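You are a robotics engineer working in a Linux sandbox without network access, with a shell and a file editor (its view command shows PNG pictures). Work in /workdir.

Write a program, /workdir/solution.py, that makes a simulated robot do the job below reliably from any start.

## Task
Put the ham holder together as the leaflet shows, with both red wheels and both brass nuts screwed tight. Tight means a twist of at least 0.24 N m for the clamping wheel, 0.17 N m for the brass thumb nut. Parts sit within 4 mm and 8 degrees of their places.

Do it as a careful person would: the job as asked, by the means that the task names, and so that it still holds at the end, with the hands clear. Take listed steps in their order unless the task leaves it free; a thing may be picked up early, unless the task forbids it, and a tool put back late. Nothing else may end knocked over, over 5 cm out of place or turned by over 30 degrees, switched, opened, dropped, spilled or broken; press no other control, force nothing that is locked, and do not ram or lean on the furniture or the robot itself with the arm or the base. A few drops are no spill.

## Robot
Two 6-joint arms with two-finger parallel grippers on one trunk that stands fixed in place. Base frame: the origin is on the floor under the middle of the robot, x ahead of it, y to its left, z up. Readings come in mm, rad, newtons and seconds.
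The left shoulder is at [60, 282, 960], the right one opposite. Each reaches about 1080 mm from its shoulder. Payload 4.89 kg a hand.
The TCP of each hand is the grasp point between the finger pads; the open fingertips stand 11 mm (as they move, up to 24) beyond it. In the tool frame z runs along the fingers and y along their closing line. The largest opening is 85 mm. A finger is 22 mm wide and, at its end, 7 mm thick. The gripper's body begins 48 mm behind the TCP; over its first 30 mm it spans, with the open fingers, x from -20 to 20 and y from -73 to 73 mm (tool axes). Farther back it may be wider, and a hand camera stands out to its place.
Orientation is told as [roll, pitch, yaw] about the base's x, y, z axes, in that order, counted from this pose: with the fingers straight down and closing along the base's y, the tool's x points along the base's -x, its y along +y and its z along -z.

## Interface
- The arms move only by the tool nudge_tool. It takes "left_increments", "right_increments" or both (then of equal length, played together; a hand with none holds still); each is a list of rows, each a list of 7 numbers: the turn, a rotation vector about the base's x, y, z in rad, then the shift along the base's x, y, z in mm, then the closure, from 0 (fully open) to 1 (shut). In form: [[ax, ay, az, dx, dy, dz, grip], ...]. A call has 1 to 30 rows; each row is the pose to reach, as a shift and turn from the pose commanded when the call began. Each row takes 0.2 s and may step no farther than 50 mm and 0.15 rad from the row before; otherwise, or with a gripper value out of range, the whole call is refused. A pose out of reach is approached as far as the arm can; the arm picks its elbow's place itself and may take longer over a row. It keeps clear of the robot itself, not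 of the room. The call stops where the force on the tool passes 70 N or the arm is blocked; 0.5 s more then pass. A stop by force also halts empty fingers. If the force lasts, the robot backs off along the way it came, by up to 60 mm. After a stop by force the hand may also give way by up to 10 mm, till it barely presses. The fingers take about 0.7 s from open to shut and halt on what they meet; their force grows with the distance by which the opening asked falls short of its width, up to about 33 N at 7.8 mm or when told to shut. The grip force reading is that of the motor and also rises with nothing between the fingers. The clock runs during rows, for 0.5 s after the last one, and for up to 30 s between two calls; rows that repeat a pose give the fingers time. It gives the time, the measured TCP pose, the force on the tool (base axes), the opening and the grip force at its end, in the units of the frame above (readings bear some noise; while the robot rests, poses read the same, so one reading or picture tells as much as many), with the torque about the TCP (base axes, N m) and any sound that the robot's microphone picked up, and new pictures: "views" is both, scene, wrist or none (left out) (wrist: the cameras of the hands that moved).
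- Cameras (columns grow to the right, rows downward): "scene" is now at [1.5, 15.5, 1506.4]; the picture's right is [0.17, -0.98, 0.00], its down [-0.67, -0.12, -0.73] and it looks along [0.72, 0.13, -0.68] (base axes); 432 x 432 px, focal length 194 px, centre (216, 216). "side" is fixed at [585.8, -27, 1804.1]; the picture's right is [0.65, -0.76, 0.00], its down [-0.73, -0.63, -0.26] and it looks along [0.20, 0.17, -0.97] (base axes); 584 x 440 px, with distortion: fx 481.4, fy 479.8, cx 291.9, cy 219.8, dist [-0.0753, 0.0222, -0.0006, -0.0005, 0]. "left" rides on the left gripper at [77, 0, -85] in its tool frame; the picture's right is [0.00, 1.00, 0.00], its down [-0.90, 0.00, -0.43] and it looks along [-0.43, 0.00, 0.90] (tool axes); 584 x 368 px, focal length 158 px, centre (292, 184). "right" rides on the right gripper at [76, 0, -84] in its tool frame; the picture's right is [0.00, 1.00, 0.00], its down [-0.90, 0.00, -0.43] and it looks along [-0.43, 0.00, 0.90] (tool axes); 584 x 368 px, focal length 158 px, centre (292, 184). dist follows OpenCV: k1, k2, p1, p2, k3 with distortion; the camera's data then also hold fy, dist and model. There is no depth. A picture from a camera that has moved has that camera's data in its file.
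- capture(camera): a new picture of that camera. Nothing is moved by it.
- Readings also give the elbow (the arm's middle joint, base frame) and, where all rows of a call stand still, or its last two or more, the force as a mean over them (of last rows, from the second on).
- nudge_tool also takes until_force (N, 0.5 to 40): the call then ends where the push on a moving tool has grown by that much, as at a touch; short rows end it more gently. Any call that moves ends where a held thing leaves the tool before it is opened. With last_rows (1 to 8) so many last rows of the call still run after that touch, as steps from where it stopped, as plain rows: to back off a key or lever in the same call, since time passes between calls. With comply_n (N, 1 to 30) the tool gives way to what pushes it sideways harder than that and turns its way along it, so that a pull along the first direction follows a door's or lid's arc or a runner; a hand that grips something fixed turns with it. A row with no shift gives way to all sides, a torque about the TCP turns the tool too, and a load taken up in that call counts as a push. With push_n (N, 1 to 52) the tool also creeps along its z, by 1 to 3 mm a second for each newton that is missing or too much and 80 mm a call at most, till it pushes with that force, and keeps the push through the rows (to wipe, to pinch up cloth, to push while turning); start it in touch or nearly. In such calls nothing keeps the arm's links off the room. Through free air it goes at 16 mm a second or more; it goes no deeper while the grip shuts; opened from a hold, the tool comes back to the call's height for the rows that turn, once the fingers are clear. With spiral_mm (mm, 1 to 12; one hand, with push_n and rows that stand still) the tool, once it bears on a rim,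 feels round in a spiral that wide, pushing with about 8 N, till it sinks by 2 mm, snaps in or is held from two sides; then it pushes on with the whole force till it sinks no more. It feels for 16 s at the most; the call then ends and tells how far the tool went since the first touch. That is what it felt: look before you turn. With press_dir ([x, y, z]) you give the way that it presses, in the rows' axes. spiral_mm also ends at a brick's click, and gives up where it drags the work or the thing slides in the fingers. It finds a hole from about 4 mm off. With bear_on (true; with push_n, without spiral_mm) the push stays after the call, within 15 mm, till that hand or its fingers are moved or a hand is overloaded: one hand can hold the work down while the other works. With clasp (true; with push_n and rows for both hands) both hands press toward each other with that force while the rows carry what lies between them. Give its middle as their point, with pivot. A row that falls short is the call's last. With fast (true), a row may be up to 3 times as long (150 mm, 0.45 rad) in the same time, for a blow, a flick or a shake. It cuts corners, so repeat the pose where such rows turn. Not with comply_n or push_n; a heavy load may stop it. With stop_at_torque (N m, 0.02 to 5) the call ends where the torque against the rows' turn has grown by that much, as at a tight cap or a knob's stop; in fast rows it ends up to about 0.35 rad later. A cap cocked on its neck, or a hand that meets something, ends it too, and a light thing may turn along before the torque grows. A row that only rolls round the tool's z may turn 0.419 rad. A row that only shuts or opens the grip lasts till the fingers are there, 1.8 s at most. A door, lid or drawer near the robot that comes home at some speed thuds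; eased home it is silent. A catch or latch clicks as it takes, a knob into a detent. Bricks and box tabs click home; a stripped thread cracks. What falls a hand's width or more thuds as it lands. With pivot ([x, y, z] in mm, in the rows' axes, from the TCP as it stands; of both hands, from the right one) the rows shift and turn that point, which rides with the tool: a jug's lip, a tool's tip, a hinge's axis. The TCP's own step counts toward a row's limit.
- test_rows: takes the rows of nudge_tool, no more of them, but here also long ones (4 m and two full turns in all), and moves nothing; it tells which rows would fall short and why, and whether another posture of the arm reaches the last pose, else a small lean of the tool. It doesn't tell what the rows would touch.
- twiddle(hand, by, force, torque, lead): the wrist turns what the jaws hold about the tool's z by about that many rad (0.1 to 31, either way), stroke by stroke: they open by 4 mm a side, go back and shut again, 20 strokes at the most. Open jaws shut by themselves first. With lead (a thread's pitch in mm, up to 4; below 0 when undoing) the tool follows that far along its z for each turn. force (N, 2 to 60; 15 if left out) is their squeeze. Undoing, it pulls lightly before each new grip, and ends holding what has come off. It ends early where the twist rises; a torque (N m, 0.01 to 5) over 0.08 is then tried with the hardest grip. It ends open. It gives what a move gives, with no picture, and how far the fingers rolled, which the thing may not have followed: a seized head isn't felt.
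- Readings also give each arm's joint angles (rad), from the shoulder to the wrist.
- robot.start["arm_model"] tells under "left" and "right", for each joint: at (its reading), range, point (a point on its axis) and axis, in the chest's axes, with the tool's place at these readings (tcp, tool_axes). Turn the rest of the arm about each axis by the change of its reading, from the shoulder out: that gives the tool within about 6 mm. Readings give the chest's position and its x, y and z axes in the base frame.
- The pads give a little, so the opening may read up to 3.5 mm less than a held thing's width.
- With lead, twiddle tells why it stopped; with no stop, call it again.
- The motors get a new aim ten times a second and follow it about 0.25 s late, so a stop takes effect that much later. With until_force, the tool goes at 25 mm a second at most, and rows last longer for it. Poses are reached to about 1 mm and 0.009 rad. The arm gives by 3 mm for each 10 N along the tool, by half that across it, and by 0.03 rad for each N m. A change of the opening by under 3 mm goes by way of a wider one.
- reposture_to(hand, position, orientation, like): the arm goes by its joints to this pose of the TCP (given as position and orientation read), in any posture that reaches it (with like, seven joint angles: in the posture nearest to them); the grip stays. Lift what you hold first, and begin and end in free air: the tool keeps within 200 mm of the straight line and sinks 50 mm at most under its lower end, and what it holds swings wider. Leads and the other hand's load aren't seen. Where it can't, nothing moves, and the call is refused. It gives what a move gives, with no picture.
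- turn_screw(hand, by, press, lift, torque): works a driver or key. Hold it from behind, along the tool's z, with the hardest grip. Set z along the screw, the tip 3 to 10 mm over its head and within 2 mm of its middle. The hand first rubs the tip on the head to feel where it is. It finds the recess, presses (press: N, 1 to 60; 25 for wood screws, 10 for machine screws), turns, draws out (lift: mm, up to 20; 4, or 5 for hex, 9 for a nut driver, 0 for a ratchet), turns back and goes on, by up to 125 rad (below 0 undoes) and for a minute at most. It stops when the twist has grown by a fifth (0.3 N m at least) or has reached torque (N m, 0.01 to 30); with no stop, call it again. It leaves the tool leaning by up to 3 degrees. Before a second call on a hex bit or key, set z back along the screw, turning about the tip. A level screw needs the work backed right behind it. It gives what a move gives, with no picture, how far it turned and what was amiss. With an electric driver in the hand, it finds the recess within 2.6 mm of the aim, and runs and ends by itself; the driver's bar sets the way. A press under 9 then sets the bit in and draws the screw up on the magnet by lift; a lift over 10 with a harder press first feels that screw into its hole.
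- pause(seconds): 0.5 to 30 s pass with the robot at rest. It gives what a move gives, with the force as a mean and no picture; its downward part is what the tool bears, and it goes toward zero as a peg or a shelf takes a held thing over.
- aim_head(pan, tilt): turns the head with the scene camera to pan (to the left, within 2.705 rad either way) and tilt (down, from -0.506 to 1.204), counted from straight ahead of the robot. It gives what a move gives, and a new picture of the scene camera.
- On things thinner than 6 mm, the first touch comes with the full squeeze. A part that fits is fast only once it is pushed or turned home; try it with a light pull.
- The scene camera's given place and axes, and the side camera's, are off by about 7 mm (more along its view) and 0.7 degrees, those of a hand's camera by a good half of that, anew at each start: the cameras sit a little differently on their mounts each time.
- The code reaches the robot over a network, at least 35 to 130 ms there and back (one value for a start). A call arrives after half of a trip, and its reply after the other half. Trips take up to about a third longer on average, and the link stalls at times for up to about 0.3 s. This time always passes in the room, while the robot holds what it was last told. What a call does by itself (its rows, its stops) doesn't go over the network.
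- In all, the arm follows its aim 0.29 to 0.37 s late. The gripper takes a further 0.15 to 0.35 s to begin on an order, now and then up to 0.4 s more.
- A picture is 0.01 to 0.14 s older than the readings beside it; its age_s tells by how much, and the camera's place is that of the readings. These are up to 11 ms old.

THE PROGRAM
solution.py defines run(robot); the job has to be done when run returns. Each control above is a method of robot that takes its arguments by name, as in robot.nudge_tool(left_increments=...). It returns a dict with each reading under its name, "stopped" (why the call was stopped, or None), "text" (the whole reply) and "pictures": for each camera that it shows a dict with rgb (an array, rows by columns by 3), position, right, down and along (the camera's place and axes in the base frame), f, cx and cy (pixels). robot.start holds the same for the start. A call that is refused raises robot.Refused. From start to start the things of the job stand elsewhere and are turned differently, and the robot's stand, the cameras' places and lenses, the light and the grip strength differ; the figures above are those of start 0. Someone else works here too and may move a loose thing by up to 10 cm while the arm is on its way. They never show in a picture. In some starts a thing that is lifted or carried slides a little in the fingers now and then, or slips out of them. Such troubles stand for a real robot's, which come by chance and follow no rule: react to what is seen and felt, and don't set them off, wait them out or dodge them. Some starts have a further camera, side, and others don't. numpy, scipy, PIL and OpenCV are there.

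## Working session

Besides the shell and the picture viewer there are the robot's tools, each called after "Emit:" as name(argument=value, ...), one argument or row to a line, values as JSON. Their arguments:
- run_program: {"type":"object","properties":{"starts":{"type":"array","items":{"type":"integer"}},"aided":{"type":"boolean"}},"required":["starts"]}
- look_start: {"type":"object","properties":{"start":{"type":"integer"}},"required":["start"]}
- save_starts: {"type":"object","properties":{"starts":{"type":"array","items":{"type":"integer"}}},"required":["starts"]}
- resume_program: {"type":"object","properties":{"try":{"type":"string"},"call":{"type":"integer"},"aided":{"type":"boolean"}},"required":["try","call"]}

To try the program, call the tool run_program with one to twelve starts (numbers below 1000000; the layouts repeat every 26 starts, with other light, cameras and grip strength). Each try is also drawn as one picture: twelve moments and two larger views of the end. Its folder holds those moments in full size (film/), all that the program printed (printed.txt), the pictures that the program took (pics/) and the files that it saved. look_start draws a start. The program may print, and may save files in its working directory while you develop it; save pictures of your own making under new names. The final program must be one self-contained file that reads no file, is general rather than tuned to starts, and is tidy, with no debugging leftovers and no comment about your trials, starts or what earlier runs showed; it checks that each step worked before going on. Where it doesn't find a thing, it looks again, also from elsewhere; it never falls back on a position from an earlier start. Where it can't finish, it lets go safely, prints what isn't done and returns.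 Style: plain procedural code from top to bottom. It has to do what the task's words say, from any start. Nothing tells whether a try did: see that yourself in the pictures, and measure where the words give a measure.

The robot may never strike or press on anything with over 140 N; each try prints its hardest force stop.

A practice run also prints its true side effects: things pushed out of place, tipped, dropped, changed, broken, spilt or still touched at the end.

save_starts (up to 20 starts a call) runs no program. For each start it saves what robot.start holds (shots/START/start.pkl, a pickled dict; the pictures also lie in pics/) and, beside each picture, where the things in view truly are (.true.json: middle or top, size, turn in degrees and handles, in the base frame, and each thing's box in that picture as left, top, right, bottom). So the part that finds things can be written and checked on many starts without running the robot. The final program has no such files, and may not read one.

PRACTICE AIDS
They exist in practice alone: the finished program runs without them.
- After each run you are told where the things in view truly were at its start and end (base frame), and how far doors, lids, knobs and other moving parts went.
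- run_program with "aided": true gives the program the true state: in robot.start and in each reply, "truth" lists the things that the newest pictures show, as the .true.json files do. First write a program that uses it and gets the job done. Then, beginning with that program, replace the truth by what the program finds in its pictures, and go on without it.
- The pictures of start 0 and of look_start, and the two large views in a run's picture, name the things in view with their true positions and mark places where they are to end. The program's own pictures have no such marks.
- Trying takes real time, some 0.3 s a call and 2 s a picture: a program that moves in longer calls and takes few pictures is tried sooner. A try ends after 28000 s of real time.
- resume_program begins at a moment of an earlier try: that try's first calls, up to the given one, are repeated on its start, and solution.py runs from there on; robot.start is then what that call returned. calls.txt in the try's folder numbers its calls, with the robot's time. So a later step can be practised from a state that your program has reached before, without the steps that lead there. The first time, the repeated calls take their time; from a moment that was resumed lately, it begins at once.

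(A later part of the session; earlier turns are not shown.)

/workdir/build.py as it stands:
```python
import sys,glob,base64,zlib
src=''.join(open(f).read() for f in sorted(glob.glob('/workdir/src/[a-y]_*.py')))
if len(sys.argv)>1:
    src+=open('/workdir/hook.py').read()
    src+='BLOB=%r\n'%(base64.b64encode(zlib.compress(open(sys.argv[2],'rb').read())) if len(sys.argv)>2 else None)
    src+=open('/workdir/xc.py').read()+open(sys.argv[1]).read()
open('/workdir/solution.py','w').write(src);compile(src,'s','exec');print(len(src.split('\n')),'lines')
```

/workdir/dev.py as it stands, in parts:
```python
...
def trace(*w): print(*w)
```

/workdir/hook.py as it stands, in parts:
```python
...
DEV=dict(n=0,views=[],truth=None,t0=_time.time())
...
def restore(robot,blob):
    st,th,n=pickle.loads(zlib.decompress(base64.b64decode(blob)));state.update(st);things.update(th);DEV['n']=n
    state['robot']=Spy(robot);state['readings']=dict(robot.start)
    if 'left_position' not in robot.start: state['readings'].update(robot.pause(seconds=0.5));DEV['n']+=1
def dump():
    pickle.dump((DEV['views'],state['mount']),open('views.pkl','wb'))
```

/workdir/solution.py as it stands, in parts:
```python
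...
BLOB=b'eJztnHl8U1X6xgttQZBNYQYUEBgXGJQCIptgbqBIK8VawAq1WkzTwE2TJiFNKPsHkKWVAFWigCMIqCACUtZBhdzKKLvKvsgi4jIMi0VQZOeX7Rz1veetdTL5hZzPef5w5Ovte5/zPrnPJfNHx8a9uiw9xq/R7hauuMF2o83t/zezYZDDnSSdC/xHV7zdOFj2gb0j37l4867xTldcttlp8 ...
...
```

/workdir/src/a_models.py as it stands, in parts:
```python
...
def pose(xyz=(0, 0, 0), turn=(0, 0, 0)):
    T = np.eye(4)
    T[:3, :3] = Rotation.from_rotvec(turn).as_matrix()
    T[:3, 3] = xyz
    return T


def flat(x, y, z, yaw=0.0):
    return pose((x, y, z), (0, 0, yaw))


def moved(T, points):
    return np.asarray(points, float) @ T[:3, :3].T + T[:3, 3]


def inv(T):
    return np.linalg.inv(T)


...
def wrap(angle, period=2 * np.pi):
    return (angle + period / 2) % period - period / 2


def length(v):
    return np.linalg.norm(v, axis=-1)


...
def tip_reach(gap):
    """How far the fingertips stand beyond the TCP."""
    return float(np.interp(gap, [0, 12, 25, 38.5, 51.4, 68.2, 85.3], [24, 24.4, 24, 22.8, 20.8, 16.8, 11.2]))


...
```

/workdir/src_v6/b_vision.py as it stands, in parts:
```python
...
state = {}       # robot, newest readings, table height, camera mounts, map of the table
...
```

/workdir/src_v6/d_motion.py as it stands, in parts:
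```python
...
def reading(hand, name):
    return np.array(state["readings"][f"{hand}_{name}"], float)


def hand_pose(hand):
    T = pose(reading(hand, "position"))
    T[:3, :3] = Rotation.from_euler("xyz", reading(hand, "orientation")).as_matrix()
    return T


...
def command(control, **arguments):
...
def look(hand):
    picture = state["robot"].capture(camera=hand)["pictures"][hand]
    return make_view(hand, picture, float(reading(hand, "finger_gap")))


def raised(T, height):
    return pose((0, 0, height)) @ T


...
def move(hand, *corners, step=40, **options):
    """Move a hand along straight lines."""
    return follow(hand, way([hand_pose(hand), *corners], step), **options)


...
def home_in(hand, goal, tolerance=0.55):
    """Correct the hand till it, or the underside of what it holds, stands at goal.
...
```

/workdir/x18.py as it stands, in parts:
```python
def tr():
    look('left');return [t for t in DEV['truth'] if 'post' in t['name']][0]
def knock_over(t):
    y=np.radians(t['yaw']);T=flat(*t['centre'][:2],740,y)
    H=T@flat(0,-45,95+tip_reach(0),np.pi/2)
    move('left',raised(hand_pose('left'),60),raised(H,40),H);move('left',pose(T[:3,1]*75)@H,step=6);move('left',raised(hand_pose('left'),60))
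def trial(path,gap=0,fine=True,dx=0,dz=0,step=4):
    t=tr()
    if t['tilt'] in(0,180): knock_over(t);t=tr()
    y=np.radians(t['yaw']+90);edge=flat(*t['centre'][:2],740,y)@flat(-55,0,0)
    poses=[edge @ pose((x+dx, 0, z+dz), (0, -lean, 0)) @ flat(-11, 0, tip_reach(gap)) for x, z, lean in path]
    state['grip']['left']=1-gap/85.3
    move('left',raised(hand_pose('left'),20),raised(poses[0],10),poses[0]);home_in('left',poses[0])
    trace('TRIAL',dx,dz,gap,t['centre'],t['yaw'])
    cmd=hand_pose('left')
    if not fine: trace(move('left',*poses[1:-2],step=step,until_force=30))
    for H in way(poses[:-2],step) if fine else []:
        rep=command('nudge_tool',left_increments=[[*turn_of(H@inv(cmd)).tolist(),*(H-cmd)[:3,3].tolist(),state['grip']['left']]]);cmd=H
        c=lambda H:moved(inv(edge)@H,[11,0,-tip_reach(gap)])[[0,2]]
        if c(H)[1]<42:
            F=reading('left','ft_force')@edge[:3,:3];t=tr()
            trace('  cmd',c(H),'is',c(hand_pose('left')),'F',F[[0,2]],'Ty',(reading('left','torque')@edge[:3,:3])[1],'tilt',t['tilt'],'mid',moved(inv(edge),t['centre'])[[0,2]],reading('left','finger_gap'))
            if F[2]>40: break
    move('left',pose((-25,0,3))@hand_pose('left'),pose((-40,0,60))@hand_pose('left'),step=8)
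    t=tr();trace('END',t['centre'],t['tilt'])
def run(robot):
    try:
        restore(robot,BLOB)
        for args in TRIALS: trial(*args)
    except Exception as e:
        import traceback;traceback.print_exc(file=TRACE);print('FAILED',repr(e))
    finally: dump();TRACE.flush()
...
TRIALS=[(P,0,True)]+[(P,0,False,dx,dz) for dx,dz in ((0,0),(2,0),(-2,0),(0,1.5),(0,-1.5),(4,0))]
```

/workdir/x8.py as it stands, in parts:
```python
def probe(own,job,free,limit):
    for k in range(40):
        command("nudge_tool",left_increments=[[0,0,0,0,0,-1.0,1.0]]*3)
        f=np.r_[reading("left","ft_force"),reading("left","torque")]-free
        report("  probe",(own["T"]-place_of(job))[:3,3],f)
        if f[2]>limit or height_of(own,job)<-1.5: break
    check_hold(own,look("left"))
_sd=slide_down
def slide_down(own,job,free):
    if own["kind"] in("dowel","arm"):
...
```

```bash
cd /workdir && cut -d']' -f2- runs/053_start14/trace.txt | cut -c1-180
```

```text
 TRIAL 0 0 0 [920.0, 53.0, 760.0] -102.0
   cmd [ 7.   39.57] is [ 7.83 39.82] F [-0.36  1.2 ] Ty 0.03 tilt 90 mid [55. 20.] 0.0
   cmd [ 7.   35.71] is [ 7.78 39.74] F [-2.34  7.1 ] Ty 0.04 tilt 90 mid [55. 20.] 0.0
   cmd [ 7.   31.86] is [ 7.8  39.76] F [-4.56 13.9 ] Ty 0.02 tilt 90 mid [55. 20.] 0.0
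   cmd [ 7. 28.] is [ 7.8 39.8] F [-6.95 21.8 ] Ty 0.03 tilt 90 mid [55. 20.] 0.0
   cmd [ 3.33 28.  ] is [ 6.91 39.89] F [ 5.09 18.8 ] Ty -0.2 tilt 89 mid [55. 21.] 0.0
   cmd [-0.33 28.  ] is [ 2.28 39.88] F [ 1.89 19.2 ] Ty -0.16 tilt 90 mid [49.9 20. ] 0.0
   cmd [-4. 28.] is [-0.25 40.02] F [ 4.09 19.4 ] Ty -0.24 tilt 87 mid [47.95 23.  ] 0.0
   cmd [-7.33 29.15] is [-3.58 40.08] F [ 3.91 16.6 ] Ty -0.22 tilt 86 mid [44.8 24. ] 0.0
   cmd [-10.66  30.32] is [-7.23 40.24] F [ 4.85 15.6 ] Ty -0.31 tilt 82 mid [42.64 27.  ] 0.0
   cmd [-14.   31.5] is [-11.12  40.28] F [ 2.45 14.5 ] Ty -0.28 tilt 77 mid [39.7 32. ] 0.0
   cmd [-16.99  30.99] is [-15.05  39.84] F [ 0.53 13.6 ] Ty -0.24 tilt 71 mid [36.56 36.  ] 0.0
   cmd [-20.   30.5] is [-18.26  39.28] F [-0.68 14.4 ] Ty -0.24 tilt 67 mid [33.42 40.  ] 0.0
   cmd [-20.32  27.07] is [-18.14  39.27] F [-1.54 19.2 ] Ty -0.29 tilt 67 mid [33.42 40.  ] 0.0
   cmd [-20.65  23.64] is [-18.45  39.35] F [-3.67 25.3 ] Ty -0.32 tilt 66 mid [32.44 40.  ] 0.0
   cmd [-20.98  20.22] is [-17.72  39.45] F [-3.92 31.7 ] Ty -0.47 tilt 67 mid [33.42 40.  ] 0.0
   cmd [-21.31  16.81] is [-18.22  39.32] F [-5.26 36.2 ] Ty -0.52 tilt 67 mid [33.42 40.  ] 0.0
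   cmd [-21.65  13.4 ] is [-18.13  39.35] F [-6.52 43.  ] Ty -0.66 tilt 67 mid [33.42 40.  ] 0.0
     >> nudge_tool {} | stopped in row 3 (left hand): the force on the tool passed its limit at 70 N (the readings are from after the stop); the commanded pose is now the measured 
 END [906.0, 55.0, 763.0] 87
 TRIAL 0 0 0 [903.0, 55.0, 760.0] -102.0
 stopped in row 20 (left hand): the force on the tool changed by as much as was asked; the commanded pose now lies on the row's line, as far along as the tool got
 END [880.0, 61.0, 760.0] 90
 TRIAL 2 0 0 [880.0, 61.0, 760.0] -102.0
 stopped in row 20 (left hand): the force on the tool changed by as much as was asked; the commanded pose now lies on the row's line, as far along as the tool got
 END [858.0, 67.0, 760.0] 90
 TRIAL -2 0 0 [858.0, 67.0, 760.0] -102.0
 None
 END [836.0, 69.0, 760.0] 90
 TRIAL 0 1.5 0 [836.0, 69.0, 760.0] -106.0
 stopped in row 20 (left hand): the force on the tool changed by as much as was asked; the commanded pose now lies on the row's line, as far along as the tool got
 END [815.0, 75.0, 760.0] 90
 TRIAL 0 -1.5 0 [815.0, 75.0, 760.0] -106.0
 stopped in row 21 (left hand): the force on the tool changed by as much as was asked; the commanded pose now lies on the row's line, as far along as the tool got
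 END [808.0, 81.0, 760.0] 90
 TRIAL 4 0 0 [808.0, 81.0, 760.0] -103.0
 stopped in row 19 (left hand): the force on the tool changed by as much as was asked; the commanded pose now lies on the row's line, as far along as the tool got
 END [787.0, 87.0, 760.0] 90
```

```bash
cd /workdir && python3 - <<'EOF'
s=open('x18.py').read()
a=s.index('def trial');b=s.index('def run')
s=s[:a]+'''def trial(inset,fine=False,drop=4.5,inward=0,lean=0.01,axis=55):
    t=tr()
    if t['tilt'] in(0,180): knock_over(t);t=tr()
    y=np.radians(t['yaw']+90);edge=flat(*t['centre'][:2],740,y)@flat(-55,0,0);outward=-edge[:3,0]
    if t['centre'][0]<880: edge=edge@flat(110,0,0,np.pi);outward=-outward
    P=lambda x,z,lean=0:edge @ pose((x, 0, z), (0, -lean, 0)) @ flat(-11, 0, tip_reach(0))
    state['grip']['left']=1
    hand='left'
    move('left',raised(hand_pose('left'),20),P(inset,70),P(inset,50));home_in('left',P(inset,50))
    trace('TRIAL',inset,drop,inward,lean,t['centre'],t['yaw'])
    def log():
        F=reading('left','ft_force')@edge[:3,:3];t=tr() if fine else dict(tilt=None,centre=(0,0,0))
        trace('  is',moved(inv(edge)@hand_pose('left'),[11,0,-tip_reach(0)])[[0,2]],'F',F[[0,2]],'tilt',t['tilt'],'mid',moved(inv(edge),t['centre'])[[0,2]])
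    move(hand,P(inset,28),step=4);top=reading(hand,'position')[2];log()
    for k in range(18):
        push=reading(hand,'ft_force')
        if top-reading(hand,'position')[2]>drop or push[2]<3: break
        wanted=np.interp(push@outward/push[2],(-.15,0,.15),(21,13,9))
        turn=-lean*edge[:3,1]
        command('nudge_tool',left_increments=[[*turn.tolist(),*(2.5*outward+0.4*(push[2]-wanted)*Z).tolist(),1.0]]);log()
    here=hand_pose(hand)
    if fine:
        for k in range(7): command('nudge_tool',left_increments=[[0,0,0,*(-inward/7*outward-3*Z).tolist(),1.0]]);log()
    else: trace(move(hand,pose(-inward*outward-20*Z)@here,step=4,until_force=25))
    move('left',pose(25*outward+3*Z)@hand_pose('left'),pose(40*outward+60*Z)@hand_pose('left'),step=8)
    t=tr();trace('END',t['centre'],t['tilt'])
'''+s[b:]
s=s[:s.index('TRIALS=')]+'''TRIALS=[(6,True),(6,),(4,),(8,)]
'''
open('x18.py','w').write(s)
EOF
python3 build.py x18.py runs/047_start14/cp_m.pkl
```

```text
2086 lines
```

Emit:
resume_program(
  try="runs/047_start14",
  call=115,
  aided=true,
)

```text
start 14: the program ran to its end; ended at 292 s after 92 calls; force stops 1, the hardest at 70 N; side effects: ham post is still touched; picture: runs/054_start14/film.png
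truly, at the start (base frame, mm): ham holder board middle [934.0, 231.0, 824.0], turned -83.0 degrees; fat dish middle [950.0, 574.0, 748.0], turned -102.0 degrees; ham cradle middle [745.0, 518.0, 763.0], turned -60.0 degrees; wooden post middle [933.0, -62.0, 795.0], turned -102.0 degrees; dowel middle [664.0, 323.0, 760.0], turned -110.0 degrees; cross arm middle [794.0, -144.0, 772.0], turned -103.0 degrees; hoof saddle middle [768.0, -41.0, 753.0], turned -91.0 degrees; clamp bar middle [713.0, 103.0, 750.0], turned 21.0 degrees; clamping wheel middle [786.0, 309.0, 750.0], turned -69.0 degrees; brass thumb nut middle [652.0, 248.0, 748.0], turned -65.0 degrees; clamping wheel middle [758.0, 383.0, 750.0], turned -104.0 degrees; brass thumb nut middle [796.0, 191.0, 748.0], turned -108.0 degrees; dowel holder middle [664.0, 323.0, 750.0], turned -110.0 degrees
truly, at the end (base frame, mm): ham holder board middle [833.0, 595.0, 824.0], turned -69.0 degrees; fat dish middle [791.0, 702.0, 772.0], turned -79.0 degrees; ham cradle middle [791.0, 703.0, 790.0], turned -69.0 degrees; wooden post middle [865.0, 65.0, 760.0], turned -101.0 degrees; dowel middle [664.0, 323.0, 760.0], turned -110.0 degrees; cross arm middle [794.0, -144.0, 772.0], turned -103.0 degrees; hoof saddle middle [768.0, -41.0, 753.0], turned -91.0 degrees; clamp bar middle [713.0, 103.0, 750.0], turned 21.0 degrees; clamping wheel middle [786.0, 309.0, 750.0], turned -69.0 degrees; brass thumb nut middle [652.0, 248.0, 748.0], turned -65.0 degrees; brass thumb nut middle [796.0, 191.0, 748.0], turned -108.0 degrees; leaflet middle [1183.0, 177.0, 873.0], turned -93.0 degrees; dowel holder middle [664.0, 323.0, 750.0], turned -110.0 degrees
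```

```bash
cd /workdir && cut -d']' -f2- runs/054_start14/trace.txt | sed 's/tilt None.*//' | cut -c1-180
```

```text
 TRIAL 6 4.5 0 0.01 [920.0, 53.0, 760.0] -102.0
   is [ 6.26 39.86] F [-3.23 19.5 ] tilt 90 mid [55. 20.]
   is [ 5.89 39.81] F [ 3.53 11.9 ] tilt 89 mid [55. 20.]
   is [ 4.52 39.98] F [ 4.22 18.1 ] tilt 88 mid [53.81 22.  ]
   is [ 2.96 40.04] F [ 4.99 19.  ] tilt 87 mid [52.84 23.  ]
   is [ 1.04 40.12] F [ 5.23 21.  ] tilt 86 mid [50.88 24.  ]
   is [-1.37 40.2 ] F [ 3.25 21.1 ] tilt 83 mid [49.69 27.  ]
   is [-4.49 40.07] F [ 1.19 20.4 ] tilt 78 mid [47.74 31.  ]
   is [-7.41 39.76] F [ 1.08 18.2 ] tilt 74 mid [44.59 34.  ]
   is [-9.89 39.35] F [ 0.22 15.3 ] tilt 70 mid [42.64 37.  ]
   is [-13.09  38.72] F [-1.57 14.1 ] tilt 66 mid [39.5 41. ]
   is [-14.99  38.2 ] F [-0.05  9.5 ] tilt 63 mid [37.54 43.  ]
   is [-17.53  37.22] F [-1.04 10.  ] tilt 59 mid [34.4 45. ]
   is [-20.28  36.  ] F [-1.33  6.1 ] tilt 55 mid [30.28 48.  ]
   is [-20.02  36.04] F [-3.87 14.3 ] tilt 55 mid [31.46 48.  ]
     >> nudge_tool {} | stopped in row 1 (left hand): the force on the tool passed its limit at 70 N (the readings are from after the stop); the commanded pose is now the measured 
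   is [-20.95  29.92] F [-0.19 -0.2 ] tilt 90 mid [34.4 20. ]
   is [-20.89  26.52] F [ 0.73 -0.1 ] tilt 90 mid [34.4 20. ]
   is [-20.89  23.42] F [ 0.35 -0.1 ] tilt 90 mid [34.4 20. ]
   is [-20.57  20.62] F [-0.66  0.2 ] tilt 90 mid [34.4 20. ]
   is [-20.93  17.42] F [ 1.19 -0.8 ] tilt 90 mid [34.4 20. ]
   is [-20.79  14.72] F [0.09 0.2 ] tilt 90 mid [34.4 20. ]
 END [900.0, 58.0, 760.0] 90
 TRIAL 6 4.5 0 0.01 [900.0, 58.0, 760.0] -102.0
   is [ 6.25 39.64] F [-7.73 21.5 ] 
   is [ 6.29 39.71] F [ 2.66 12.5 ] 
   is [ 5.21 39.91] F [ 3.4 17.4] 
   is [ 3.37 39.87] F [ 4.9 17.7] 
   is [ 1.38 40.02] F [ 4.12 19.9 ] 
   is [-1.   40.13] F [ 3.87 20.  ] 
   is [-3.72 40.11] F [ 2.93 20.4 ] 
   is [-6.   39.97] F [ 2.01 21.7 ] 
   is [-9.37 39.34] F [ 0.24 18.1 ] 
   is [-12.74  38.59] F [ 0.06 12.7 ] 
   is [-14.84  37.93] F [-1.59 13.1 ] 
   is [-17.94  36.82] F [-1.54  9.3 ] 
   is [-20.69  35.59] F [-1.64  6.6 ] 
 None
 END [880.0, 62.0, 760.0] 90
 TRIAL 4 4.5 0 0.01 [880.0, 62.0, 760.0] -102.0
   is [ 4.87 40.01] F [-6.79 22.  ] 
   is [ 4.57 39.67] F [ 2.8 11.5] 
   is [ 3.52 39.9 ] F [ 4.47 16.1 ] 
   is [ 1.81 39.89] F [ 3.44 19.2 ] 
   is [-0.73 40.04] F [ 3.43 20.6 ] 
   is [-2.9  39.72] F [ 0.88 22.  ] 
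   is [-7.41 39.04] F [ 0.43 17.  ] 
   is [-9.85 38.81] F [-1.15 13.3 ] 
   is [-12.39  37.94] F [ 0.27 10.7 ] 
   is [-14.58  37.23] F [-1.68 11.  ] 
   is [-17.48  35.73] F [-2.41  9.1 ] 
 None
 END [864.0, 65.0, 760.0] 90
 TRIAL 8 4.5 0 0.01 [864.0, 65.0, 760.0] -101.0
   is [18.81 54.97] F [1.16 0.6 ] 
 None
 END [865.0, 65.0, 760.0] 90
```

```bash
cd /workdir && python3 - <<'EOF'
s=open('x18.py').read()
s=s.replace("    if t['centre'][0]<880: edge=edge@flat(110,0,0,np.pi);outward=-outward\n","")
a=s.index('    for k in range(18)');b=s.index("    move('left',pose(25*outward")
s=s[:a]+'''    for k in range(40):
        push=reading(hand,'ft_force');d=top-reading(hand,'position')[2]
        if d>27 or push[2]>30 or (d>drop and push[2]<0.3 and k>34): break
        wanted=np.interp(push@outward/max(push[2],1),(-.15,0),(21,13)) if d<1 else np.interp(d,(1,4,8),(13,8,5))
        turn=-lean*edge[:3,1]
        step=(2.5 if d<2 else 1.5)*outward+(0.3*(push[2]-wanted)-0.1*d)*Z if d<drop else -1.5*Z-inward*outward
        command('nudge_tool',left_increments=[[*turn.tolist(),*step.tolist(),1.0]]);log()
'''+s[b:]
s=s.replace("        for args in TRIALS","""        H=hand_pose('left');G=flat(800,40,740+24,-0.2)
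        move('left',raised(G,60),raised(G,5));command('nudge_tool',left_increments=[[0,0,0,0,0,-4*k,1.] for k in (1,2,3)])
        for k in range(5): command('nudge_tool',left_increments=[[0,0,0,-3,0,0,1.]]);trace('table',reading('left','position'),reading('left','ft_force'))
        move('left',raised(G,60))
        for args in TRIALS""")
s=s[:s.index('TRIALS=')]+'''TRIALS=[(7,True,8,0,0.006),(7,True,8,0.5,0.006)]
'''
open('x18.py','w').write(s)
EOF
python3 build.py x18.py runs/047_start14/cp_m.pkl
```

```text
2086 lines
```

Emit:
resume_program(
  try="runs/047_start14",
  call=115,
  aided=true,
)

```text
start 14: the program ran to its end; ended at 293 s after 136 calls; force stops 0; side effects: none; picture: runs/055_start14/film.png
truly, at the start (base frame, mm): ham holder board middle [934.0, 231.0, 824.0], turned -83.0 degrees; fat dish middle [950.0, 574.0, 748.0], turned -102.0 degrees; ham cradle middle [745.0, 518.0, 763.0], turned -60.0 degrees; wooden post middle [933.0, -62.0, 795.0], turned -102.0 degrees; dowel middle [664.0, 323.0, 760.0], turned -110.0 degrees; cross arm middle [794.0, -144.0, 772.0], turned -103.0 degrees; hoof saddle middle [768.0, -41.0, 753.0], turned -91.0 degrees; clamp bar middle [713.0, 103.0, 750.0], turned 21.0 degrees; clamping wheel middle [786.0, 309.0, 750.0], turned -69.0 degrees; brass thumb nut middle [652.0, 248.0, 748.0], turned -65.0 degrees; clamping wheel middle [758.0, 383.0, 750.0], turned -104.0 degrees; brass thumb nut middle [796.0, 191.0, 748.0], turned -108.0 degrees; dowel holder middle [664.0, 323.0, 750.0], turned -110.0 degrees
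truly, at the end (base frame, mm): ham holder board middle [833.0, 595.0, 824.0], turned -69.0 degrees; fat dish middle [791.0, 702.0, 772.0], turned -79.0 degrees; ham cradle middle [791.0, 703.0, 790.0], turned -69.0 degrees; wooden post middle [890.0, 62.0, 760.0], turned -101.0 degrees; dowel middle [664.0, 323.0, 760.0], turned -110.0 degrees; cross arm middle [794.0, -144.0, 772.0], turned -103.0 degrees; hoof saddle middle [768.0, -41.0, 753.0], turned -91.0 degrees; clamp bar middle [713.0, 103.0, 750.0], turned 21.0 degrees; clamping wheel middle [786.0, 309.0, 750.0], turned -69.0 degrees; brass thumb nut middle [652.0, 248.0, 748.0], turned -65.0 degrees; brass thumb nut middle [796.0, 191.0, 748.0], turned -108.0 degrees; dowel holder middle [664.0, 323.0, 750.0], turned -110.0 degrees; leaflet middle [1183.0, 177.0, 873.0], turned -93.0 degrees
```

```bash
cd /workdir && cut -d']' -f2- runs/055_start14/trace.txt | sed 's/tilt None.*//' | cut -c1-180 | grep -v "tilt 8[0-9]"
```

```text
 table [800.4  40.6 763.9] [ 5.  -0.5 11.1]
 table [797.5  40.6 763.9] [ 6.5 -0.2 10.5]
 table [795.1  40.7 763.9] [ 6.   0.7 11. ]
 table [791.5  40.5 764. ] [ 6.6  1.  10.8]
 table [788.6  40.5 763.9] [ 6.7  0.3 11.3]
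 TRIAL 7 8 0 0.01 [920.0, 53.0, 760.0] -102.0
   is [ 6.76 39.68] F [-5.35 19.9 ] tilt 90 mid [55. 20.]
   is [ 6.85 39.72] F [ 1.41 13.6 ] tilt 90 mid [55. 20.]
   is [-5.49 40.14] F [ 1.68 22.6 ] tilt 77 mid [45.78 32.  ]
   is [-8.81 39.82] F [-0.13 20.  ] tilt 72 mid [43.62 36.  ]
   is [-12.4   39.08] F [-0.67 14.9 ] tilt 67 mid [39.7 40. ]
   is [-15.38  38.3 ] F [-1.78 12.2 ] tilt 63 mid [36.56 43.  ]
   is [-16.76  37.72] F [-1.74 10.  ] tilt 61 mid [35.58 44.  ]
   is [-18.07  37.22] F [-1.62 10.8 ] tilt 59 mid [33.42 46.  ]
   is [-19.83  36.41] F [-2.49 10.1 ] tilt 56 mid [31.46 47.  ]
   is [-21.58  35.67] F [-1.99  7.  ] tilt 53 mid [29.3 49. ]
   is [-22.72  34.84] F [-1.92  7.  ] tilt 51 mid [27.34 50.  ]
   is [-24.92  33.69] F [-1.77  5.3 ] tilt 49 mid [25.39 51.  ]
   is [-26.08  32.85] F [-2.37  6.7 ] tilt 47 mid [24.2 52. ]
   is [-26.1   32.75] F [-3.45  8.  ] tilt 47 mid [24.2 52. ]
   is [-26.12  28.88] F [-2.31  4.1 ] tilt 38 mid [20.08 56.  ]
   is [-25.74  24.54] F [-0.09  0.4 ] tilt 90 mid [38.1 20. ]
   is [-25.69  23.44] F [-0.22  0.4 ] tilt 90 mid [38.1 20. ]
   is [-25.71  21.34] F [0.06 0.3 ] tilt 90 mid [38.1 20. ]
   is [-25.41  20.37] F [-0.8 -0.3] tilt 90 mid [38.1 20. ]
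   is [-25.44  18.41] F [0.38 0.7 ] tilt 90 mid [38.1 20. ]
   is [-25.26  17.74] F [0.18 0.7 ] tilt 90 mid [38.1 20. ]
   is [-25.44  16.05] F [ 0.3 -0.3] tilt 90 mid [38.1 20. ]
   is [-25.15  14.25] F [-0.17 -0.3 ] tilt 90 mid [38.1 20. ]
 END [904.0, 59.0, 760.0] 90
 TRIAL 7 8 0.5 0.01 [904.0, 59.0, 760.0] -101.0
   is [ 7.52 39.7 ] F [-6.39 18.9 ] tilt 90 mid [55. 20.]
   is [ 7.51 39.74] F [ 1.76 14.8 ] tilt 90 mid [55. 20.]
   is [-7.81 40.12] F [ 3.43 20.8 ] tilt 79 mid [42.65 30.  ]
   is [-11.08  40.14] F [ 0.5 21.1] tilt 75 mid [39.7 34. ]
   is [-14.67  39.84] F [-0.34 18.3 ] tilt 70 mid [36.57 38.  ]
   is [-16.89  39.41] F [ 0.3 14.6] tilt 66 mid [34.6 40. ]
   is [-20.1   38.53] F [-1.73 11.6 ] tilt 62 mid [31.47 44.  ]
   is [-21.26  37.94] F [-1.81 11.9 ] tilt 60 mid [30.49 45.  ]
   is [-23.7   37.03] F [-1.73  9.8 ] tilt 56 mid [27.54 47.  ]
   is [-24.8   36.29] F [-1.66  8.7 ] tilt 55 mid [25.39 48.  ]
   is [-26.19  35.69] F [-2.26  8.1 ] tilt 52 mid [23.42 49.  ]
   is [-27.75  34.83] F [-1.02  5.4 ] tilt 53 mid [24.41 49.  ]
   is [-28.93  33.99] F [0.12 3.9 ] tilt 57 mid [26.37 47.  ]
   is [-30.89  32.89] F [-0.7  5.2] tilt 54 mid [24.41 49.  ]
   is [-30.66  32.97] F [-3.18  7.9 ] tilt 54 mid [24.41 48.  ]
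   is [-29.84  29.44] F [-1.82  5.2 ] tilt 46 mid [23.42 52.  ]
   is [-29.49  27.37] F [-1.18  3.9 ] tilt 42 mid [21.46 54.  ]
   is [-28.45  25.74] F [-0.53  2.8 ] tilt 39 mid [21.27 55.  ]
   is [-28.57  22.64] F [-0.14  1.1 ] tilt 34 mid [18.33 57.  ]
   is [-27.18  20.94] F [-0.38  0.4 ] tilt 90 mid [40.68 20.  ]
   is [-27.04  19.86] F [-0.34 -0.3 ] tilt 90 mid [40.68 20.  ]
   is [-25.8   18.62] F [-0.29 -0.4 ] tilt 90 mid [40.68 20.  ]
   is [-25.78  16.85] F [-0.05 -0.3 ] tilt 90 mid [40.68 20.  ]
   is [-24.66  15.96] F [1.08 0.3 ] tilt 90 mid [40.68 20.  ]
   is [-24.24  13.86] F [0. 0.] tilt 90 mid [40.68 20.  ]
 END [890.0, 62.0, 760.0] 90
```

```bash
cd /workdir && cat > x18.py <<'EOF'
def tr():
    look('left');return [t for t in DEV['truth'] if 'post' in t['name']][0]
YAW=[-102.]
def knock_over(t):
    y=np.radians(YAW[0]);T=flat(*t['centre'][:2],740,y)
    if t['centre'][2]>790: H=T@flat(0,-45,95+tip_reach(0),np.pi/2);d=T[:3,1]
    else: H=T@flat(45,0,78+tip_reach(0),np.pi);d=-T[:3,0]
    move('left',raised(hand_pose('left'),60),raised(H,60),H);move('left',pose(d*70)@H,step=6);move('left',raised(hand_pose('left'),60))
def trial(long_edge,inset,drop,down,inward,step):
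    t=tr()
    if t['centre'][2]>770: knock_over(t);t=tr()
    YAW[0]=YAW[0]+wrap(t['yaw']-YAW[0],180)
    y=np.radians(YAW[0]+(180 if long_edge else 90));edge=flat(*t['centre'][:2],740,y)@flat(-45 if long_edge else -55,0,0);outward=-edge[:3,0]
    P=lambda x,z,lean=0:edge @ pose((x, 0, z), (0, -lean, 0)) @ flat(-11, 0, tip_reach(0))
    state['grip']['left']=1
    hand='left'
    move('left',raised(hand_pose('left'),20),P(inset,70),P(inset,50));home_in('left',P(inset,50))
    trace('TRIAL',long_edge,inset,drop,down,inward,step,t['centre'],t['yaw'])
    def log():
        F=reading('left','ft_force')@edge[:3,:3]
        trace('  is',moved(inv(edge)@hand_pose('left'),[11,0,-tip_reach(0)])[[0,2]],'F',F[[0,2]])
    move(hand,P(inset,28),step=4);top=reading(hand,'position')[2]
    for k in range(30):
        push=reading(hand,'ft_force');d=top-reading(hand,'position')[2]
        if d>drop: break
        wanted=np.interp(push@outward/max(push[2],1),(-.15,0),(21,13)) if d<1 else np.interp(d,(1,4,8),(13,8,5))
        s=(2.5 if d<2 else 1.5)*outward+(0.3*(push[2]-wanted)-0.1*d)*Z
        command('nudge_tool',left_increments=[[*(-0.008*edge[:3,1]).tolist(),*s.tolist(),1.0]])
    log();trace('  steps',k,tr()['tilt'])
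    trace(move(hand,pose(-inward*outward-down*Z)@hand_pose(hand),step=step));log()
    move('left',pose(25*outward+3*Z)@hand_pose('left'),pose(40*outward+60*Z)@hand_pose('left'),step=8)
    t=tr();trace('END',t['centre'],t['tilt'])
def run(robot):
    try:
        restore(robot,BLOB)
        for args in TRIALS: trial(*args)
    except Exception as e:
        import traceback;traceback.print_exc(file=TRACE);print('FAILED',repr(e))
    finally: dump();TRACE.flush()
TRIALS=[(0,6,6,24,0,40),(0,6,6,24,7,40),(0,6,6,24,-6,40),(1,6,6,22,0,3),(1,6,6,22,0,40),(1,6,6,22,4,3),(1,6,4,24,0,40)]
EOF
python3 build.py x18.py runs/047_start14/cp_m.pkl
```

```text
2084 lines
```

Emit:
resume_program(
  try="runs/047_start14",
  call=115,
  aided=true,
)

```text
start 14: the program ran to its end; ended at 375 s after 156 calls; force stops 2, the hardest at 70 N; side effects: none; picture: runs/056_start14/film.png
truly, at the start (base frame, mm): ham holder board middle [934.0, 231.0, 824.0], turned -83.0 degrees; fat dish middle [950.0, 574.0, 748.0], turned -102.0 degrees; ham cradle middle [745.0, 518.0, 763.0], turned -60.0 degrees; wooden post middle [933.0, -62.0, 795.0], turned -102.0 degrees; dowel middle [664.0, 323.0, 760.0], turned -110.0 degrees; cross arm middle [794.0, -144.0, 772.0], turned -103.0 degrees; hoof saddle middle [768.0, -41.0, 753.0], turned -91.0 degrees; clamp bar middle [713.0, 103.0, 750.0], turned 21.0 degrees; clamping wheel middle [786.0, 309.0, 750.0], turned -69.0 degrees; brass thumb nut middle [652.0, 248.0, 748.0], turned -65.0 degrees; clamping wheel middle [758.0, 383.0, 750.0], turned -104.0 degrees; brass thumb nut middle [796.0, 191.0, 748.0], turned -108.0 degrees; dowel holder middle [664.0, 323.0, 750.0], turned -110.0 degrees
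truly, at the end (base frame, mm): ham holder board middle [833.0, 595.0, 824.0], turned -69.0 degrees; fat dish middle [791.0, 702.0, 772.0], turned -79.0 degrees; ham cradle middle [791.0, 703.0, 790.0], turned -69.0 degrees; wooden post middle [861.0, -4.0, 785.0], turned 163.0 degrees; dowel middle [664.0, 323.0, 760.0], turned -110.0 degrees; cross arm middle [794.0, -144.0, 772.0], turned -103.0 degrees; hoof saddle middle [759.0, -55.0, 753.0], turned -109.0 degrees; clamp bar middle [713.0, 103.0, 750.0], turned 21.0 degrees; clamping wheel middle [786.0, 309.0, 750.0], turned -69.0 degrees; brass thumb nut middle [652.0, 248.0, 748.0], turned -65.0 degrees; clamping wheel middle [758.0, 383.0, 750.0], turned -104.0 degrees; brass thumb nut middle [796.0, 191.0, 748.0], turned -108.0 degrees; leaflet middle [1183.0, 177.0, 873.0], turned -93.0 degrees; dowel holder middle [664.0, 323.0, 750.0], turned -110.0 degrees
```

```bash
cd /workdir && cut -d']' -f2- runs/056_start14/trace.txt | cut -c1-180
```

```text
 TRIAL 0 6 6 24 0 40 [920.0, 53.0, 760.0] -102.0
   is [-23.39  34.45] F [-1.43  6.8 ]
   steps 15 50
     >> nudge_tool {} | stopped in row 1 (left hand): the force on the tool passed its limit at 70 N (the readings are from after the stop); the commanded pose is now the measured 
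 stopped in row 1 (left hand): the force on the tool passed its limit at 70 N (the readings are from after the stop); the commanded pose is now the measured one
   is [-23.89  26.79] F [-0.6  0.4]
 END [903.0, 57.0, 760.0] 90
 TRIAL 0 6 6 24 7 40 [903.0, 57.0, 760.0] -102.0
   is [-21.01  34.32] F [-1.64  6.7 ]
   steps 14 51
     >> nudge_tool {} | stopped in row 1 (left hand): the force on the tool passed its limit at 70 N (the readings are from after the stop); the commanded pose is now the measured 
 stopped in row 1 (left hand): the force on the tool passed its limit at 70 N (the readings are from after the stop); the commanded pose is now the measured one
   is [-19.07  27.68] F [-0.5  0.5]
 END [850.0, 67.0, 795.0] 0
 TRIAL 0 6 6 24 -6 40 [908.0, 55.0, 760.0] -102.0
   is [-22.37  33.69] F [0.1 5.2]
   steps 15 49
 None
   is [-28.51   7.05] F [-0.35  0.  ]
 END [883.0, 60.0, 760.0] 90
 TRIAL 1 6 6 22 0 3 [883.0, 60.0, 760.0] -102.0
   is [-21.14  35.05] F [-1.72  6.6 ]
   steps 14 90
 None
   is [-20.86   9.35] F [ 0.71 -0.2 ]
 END [874.0, 59.0, 760.0] 90
 TRIAL 1 6 6 22 0 40 [874.0, 59.0, 760.0] -105.0
   is [-23.17  34.72] F [-1.94  7.1 ]
   steps 15 90
 None
   is [-22.42   8.42] F [ 0.  -0.9]
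 END [873.0, 50.0, 760.0] 90
 TRIAL 1 6 6 22 4 3 [873.0, 50.0, 760.0] -105.0
   is [-22.43  34.71] F [-1.65  6.3 ]
   steps 14 90
 None
   is [-17.19   8.49] F [-0.34 -1.5 ]
 END [872.0, 38.0, 760.0] 90
 TRIAL 1 6 4 24 0 40 [872.0, 38.0, 760.0] -106.0
   is [-19.52  36.03] F [-1.55  7.7 ]
   steps 12 90
 None
   is [-19.1   7.5] F [-0.3  0.1]
 END [861.0, -4.0, 785.0] 90
```

```bash
cd /workdir && python3 - <<'EOF'
s=open('x18.py').read()
s=s.replace("def trial(long_edge,inset,drop,down,inward,step):","def trial(long_edge,inset,press,step):")
s=s.replace("long_edge,inset,drop,down,inward,step,t","long_edge,inset,press,step,t")
a=s.index('    move(hand,P(inset,28)');b=s.index("    t=tr();trace('END'")
s=s[:a]+'''    trace(move(hand,P(inset,40-press),P(-35,40-press,0.25),step=step));log()
    move('left',pose(20*outward+3*Z)@hand_pose('left'),pose(35*outward+60*Z)@hand_pose('left'),step=8)
'''+s[b:]
s=s[:s.index('TRIALS=')]+'''TRIALS=[(0,6,16,4),(0,6,20,4),(0,6,24,4),(0,8,20,4),(0,4,20,4),(0,8,24,4),(1,6,16,4),(1,6,20,4)]
'''
open('x18.py','w').write(s)
EOF
python3 build.py x18.py runs/047_start14/cp_m.pkl
```

```text
2076 lines
```

Emit:
resume_program(
  try="runs/047_start14",
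  call=115,
  aided=true,
)

```text
start 14: the program ran to its end; ended at 312 s after 65 calls; force stops 2, the hardest at 70 N; side effects: none; picture: runs/057_start14/film.png
truly, at the start (base frame, mm): ham holder board middle [934.0, 231.0, 824.0], turned -83.0 degrees; fat dish middle [950.0, 574.0, 748.0], turned -102.0 degrees; ham cradle middle [745.0, 518.0, 763.0], turned -60.0 degrees; wooden post middle [933.0, -62.0, 795.0], turned -102.0 degrees; dowel middle [664.0, 323.0, 760.0], turned -110.0 degrees; cross arm middle [794.0, -144.0, 772.0], turned -103.0 degrees; hoof saddle middle [768.0, -41.0, 753.0], turned -91.0 degrees; clamp bar middle [713.0, 103.0, 750.0], turned 21.0 degrees; clamping wheel middle [786.0, 309.0, 750.0], turned -69.0 degrees; brass thumb nut middle [652.0, 248.0, 748.0], turned -65.0 degrees; clamping wheel middle [758.0, 383.0, 750.0], turned -104.0 degrees; brass thumb nut middle [796.0, 191.0, 748.0], turned -108.0 degrees; dowel holder middle [664.0, 323.0, 750.0], turned -110.0 degrees
truly, at the end (base frame, mm): ham holder board middle [833.0, 595.0, 824.0], turned -69.0 degrees; fat dish middle [791.0, 702.0, 772.0], turned -79.0 degrees; ham cradle middle [791.0, 703.0, 790.0], turned -69.0 degrees; wooden post middle [928.0, -13.0, 760.0], turned -100.0 degrees; dowel middle [664.0, 323.0, 760.0], turned -110.0 degrees; cross arm middle [794.0, -144.0, 772.0], turned -103.0 degrees; hoof saddle middle [768.0, -41.0, 753.0], turned -91.0 degrees; clamp bar middle [713.0, 103.0, 750.0], turned 21.0 degrees; clamping wheel middle [786.0, 309.0, 750.0], turned -69.0 degrees; brass thumb nut middle [652.0, 248.0, 748.0], turned -65.0 degrees; brass thumb nut middle [796.0, 191.0, 748.0],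 turned -108.0 degrees; leaflet middle [1183.0, 177.0, 873.0], turned -93.0 degrees; dowel holder middle [664.0, 323.0, 750.0], turned -110.0 degrees
```

```bash
cd /workdir && cut -d']' -f2- runs/057_start14/trace.txt | cut -c1-180
```

```text
 TRIAL 0 6 16 4 [920.0, 53.0, 760.0] -102.0
 None
   is [-34.83  23.88] F [ 0.57 -0.3 ]
 END [899.0, 58.0, 760.0] 90
 TRIAL 0 6 20 4 [899.0, 58.0, 760.0] -102.0
 None
   is [-34.36  20.5 ] F [0.42 0.7 ]
 END [882.0, 61.0, 760.0] 90
 TRIAL 0 6 24 4 [882.0, 61.0, 760.0] -102.0
     >> nudge_tool {} | stopped in row 18 (left hand): the force on the tool passed its limit at 70 N (the readings are from after the stop); the commanded pose is now the measured
 stopped in row 18 (left hand): the force on the tool passed its limit at 70 N (the readings are from after the stop); the commanded pose is now the measured one
   is [-16.09  32.12] F [0.36 1.5 ]
 END [834.0, 72.0, 795.0] 0
 TRIAL 0 8 20 4 [888.0, 62.0, 760.0] -101.0
 None
   is [-35.69  22.23] F [ 0.22 -1.9 ]
 END [831.0, 73.0, 795.0] 0
 TRIAL 0 4 20 4 [889.0, 62.0, 760.0] -101.0
 None
   is [-36.    19.47] F [-0.53 -0.4 ]
 END [834.0, 73.0, 795.0] 0
 TRIAL 0 8 24 4 [894.0, 61.0, 760.0] -102.0
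 None
   is [-34.73  15.33] F [-0.14  0.9 ]
 END [877.0, 65.0, 760.0] 90
 TRIAL 1 6 16 4 [877.0, 65.0, 760.0] -101.0
     >> nudge_tool {} | stopped in row 14 (left hand): the force on the tool passed its limit at 70 N (the readings are from after the stop); the commanded pose is now the measured
 stopped in row 14 (left hand): the force on the tool passed its limit at 70 N (the readings are from after the stop); the commanded pose is now the measured one
   is [-11.55  35.54] F [-0.13  1.1 ]
 END [928.0, -13.0, 760.0] 90
 TRIAL 1 6 20 4 [928.0, -13.0, 760.0] -100.0
 it fell short
   is [28.9  70.95] F [ 0.05 -1.  ]
 END [928.0, -13.0, 760.0] 90
```

```bash
cd /workdir && python3 - <<'EOF'
s=open('x18.py').read()
s=s.replace("def trial(long_edge,inset,press,step):","def trial(long_edge,inset,drop,down,inward,step):")
s=s.replace("long_edge,inset,press,step,t","long_edge,inset,drop,down,inward,step,t")
a=s.index('    trace(move(hand,P(inset,40-press)');b=s.index("    t=tr();trace('END'")
s=s[:a]+'''    move(hand,P(inset,28),step=4);top=reading(hand,'position')[2]
    for k in range(30):
        push=reading(hand,'ft_force');d=top-reading(hand,'position')[2]
        if d>drop: break
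        wanted=np.interp(push@outward/max(push[2],1),(-.15,0),(21,13)) if d<1 else np.interp(d,(1,4,8),(13,8,5))
        s=(2.5 if d<2 else 1.5)*outward+(0.3*(push[2]-wanted)-0.1*d)*Z
        command('nudge_tool',left_increments=[[*(-0.008*edge[:3,1]).tolist(),*s.tolist(),1.0]])
    log()
    trace(move(hand,pose(-inward*outward-down*Z)@hand_pose(hand),step=step));log()
    move('left',pose(30*outward+3*Z)@hand_pose('left'),pose(45*outward+60*Z)@hand_pose('left'),step=8)
'''+s[b:]
s=s.replace("    t=tr()\n    if t['centre'][2]>770: knock_over(t);t=tr()\n","""    t=tr()
    if t['centre'][2]>770: knock_over(t);t=tr()
    if length(np.array(t['centre'][:2])-(905,70))>30:
        H=flat(*t['centre'][:2],780+tip_reach(0),-0.2);move('left',raised(hand_pose('left'),30),raised(H,40),raised(H,-5),pose((905-H[0,3],70-H[1,3],-5))@H,step=10);move('left',raised(hand_pose('left'),50));t=tr()
""")
s=s[:s.index('TRIALS=')]+'''TRIALS=[(0,6,6,22,15,40),(0,6,6,22,25,40),(0,6,6,22,15,14),(0,6,6,22,25,17),(0,6,6,22,25,9),(0,6,4,22,25,17),(0,6,8,20,25,17),(1,6,6,22,25,17),(1,6,6,22,15,14),(1,6,6,22,25,9)]
'''
open('x18.py','w').write(s)
EOF
python3 build.py x18.py runs/047_start14/cp_m.pkl
```

```text
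2086 lines
```

Emit:
resume_program(
  try="runs/047_start14",
  call=115,
  aided=true,
)

```text
start 14: the program ran to its end; ended at 487 s after 248 calls; force stops 7, the hardest at 88 N; side effects: none; picture: runs/058_start14/film.png
truly, at the start (base frame, mm): ham holder board middle [934.0, 231.0, 824.0], turned -83.0 degrees; fat dish middle [950.0, 574.0, 748.0], turned -102.0 degrees; ham cradle middle [745.0, 518.0, 763.0], turned -60.0 degrees; wooden post middle [933.0, -62.0, 795.0], turned -102.0 degrees; dowel middle [664.0, 323.0, 760.0], turned -110.0 degrees; cross arm middle [794.0, -144.0, 772.0], turned -103.0 degrees; hoof saddle middle [768.0, -41.0, 753.0], turned -91.0 degrees; clamp bar middle [713.0, 103.0, 750.0], turned 21.0 degrees; clamping wheel middle [786.0, 309.0, 750.0], turned -69.0 degrees; brass thumb nut middle [652.0, 248.0, 748.0], turned -65.0 degrees; clamping wheel middle [758.0, 383.0, 750.0], turned -104.0 degrees; brass thumb nut middle [796.0, 191.0, 748.0], turned -108.0 degrees; dowel holder middle [664.0, 323.0, 750.0], turned -110.0 degrees
truly, at the end (base frame, mm): ham holder board middle [833.0, 595.0, 824.0], turned -69.0 degrees; fat dish middle [791.0, 702.0, 772.0], turned -79.0 degrees; ham cradle middle [791.0, 703.0, 790.0], turned -69.0 degrees; wooden post middle [906.0, 79.0, 760.0], turned -109.0 degrees; dowel middle [664.0, 323.0, 760.0], turned -110.0 degrees; cross arm middle [794.0, -144.0, 772.0], turned -103.0 degrees; hoof saddle middle [768.0, -41.0, 753.0], turned -91.0 degrees; clamp bar middle [713.0, 103.0, 750.0], turned 21.0 degrees; clamping wheel middle [786.0, 309.0, 750.0], turned -69.0 degrees; brass thumb nut middle [652.0, 248.0, 748.0], turned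 -65.0 degrees; brass thumb nut middle [796.0, 191.0, 748.0], turned -108.0 degrees; leaflet middle [1183.0, 177.0, 873.0], turned -93.0 degrees; dowel holder middle [664.0, 323.0, 750.0], turned -110.0 degrees
```

```bash
cd /workdir && cut -d']' -f2- runs/058_start14/trace.txt | grep -v ">>" | cut -c1-120
```

```text
 TRIAL 0 6 6 22 15 40 [920.0, 53.0, 760.0] -102.0
   is [-23.36  34.62] F [-0.77  5.  ]
 None
   is [-8.83  9.75] F [-0.45  0.8 ]
 END [912.0, 57.0, 760.0] 90
 TRIAL 0 6 6 22 25 40 [912.0, 57.0, 760.0] -100.0
   is [-21.51  33.85] F [-1.32  6.9 ]
 None
   is [2.65 7.46] F [-1.17 -0.2 ]
 END [880.0, 61.0, 795.0] 0
 TRIAL 0 6 6 22 15 14 [939.0, 50.0, 760.0] -100.0
   is [-22.3   34.87] F [-2.37  6.2 ]
 None
   is [-8.81 10.08] F [0.42 1.  ]
 END [896.0, 58.0, 795.0] 0
 TRIAL 0 6 6 22 25 17 [956.0, 48.0, 760.0] -100.0
   is [-25.57  34.31] F [-1.63  6.7 ]
 None
   is [-0.72  9.24] F [0.14 0.4 ]
 END [955.0, 48.0, 760.0] 90
 TRIAL 0 6 6 22 25 9 [955.0, 48.0, 760.0] -101.0
   is [-19.47  34.89] F [-1.52  6.9 ]
 None
   is [ 5.88 40.29] F [-16.05  51.7 ]
 END [905.0, 57.0, 795.0] 0
 TRIAL 0 6 4 22 25 17 [917.0, 55.0, 798.0] -101.0
   is [ -1.24 107.97] F [-2.07  8.5 ]
 None
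   is [ 26.06 112.2 ] F [-4.76 49.4 ]
 END [877.0, 64.0, 760.0] 90
 TRIAL 0 6 8 20 25 17 [877.0, 64.0, 760.0] -101.0
   is [-28.01  32.98] F [-0.52  4.1 ]
 None
   is [-3.72  9.44] F [-0.43  0.2 ]
 END [874.0, 65.0, 760.0] 90
 TRIAL 1 6 6 22 25 17 [905.0, 69.0, 760.0] -101.0
   is [-15.98  31.29] F [0.59 4.1 ]
 None
   is [8.71 7.96] F [-0.94  1.2 ]
 END [906.0, 78.0, 760.0] 90
 TRIAL 1 6 6 22 15 14 [906.0, 78.0, 760.0] -106.0
   is [-21.48  33.96] F [-2.68  6.2 ]
 None
   is [-5.75  8.35] F [1.18 0.7 ]
 END [904.0, 75.0, 760.0] 90
 TRIAL 1 6 6 22 25 9 [904.0, 75.0, 760.0] -108.0
   is [-21.26  34.53] F [-2.38  6.  ]
 None
   is [4.08 8.37] F [-0.6  1. ]
 END [906.0, 79.0, 760.0] 90
```

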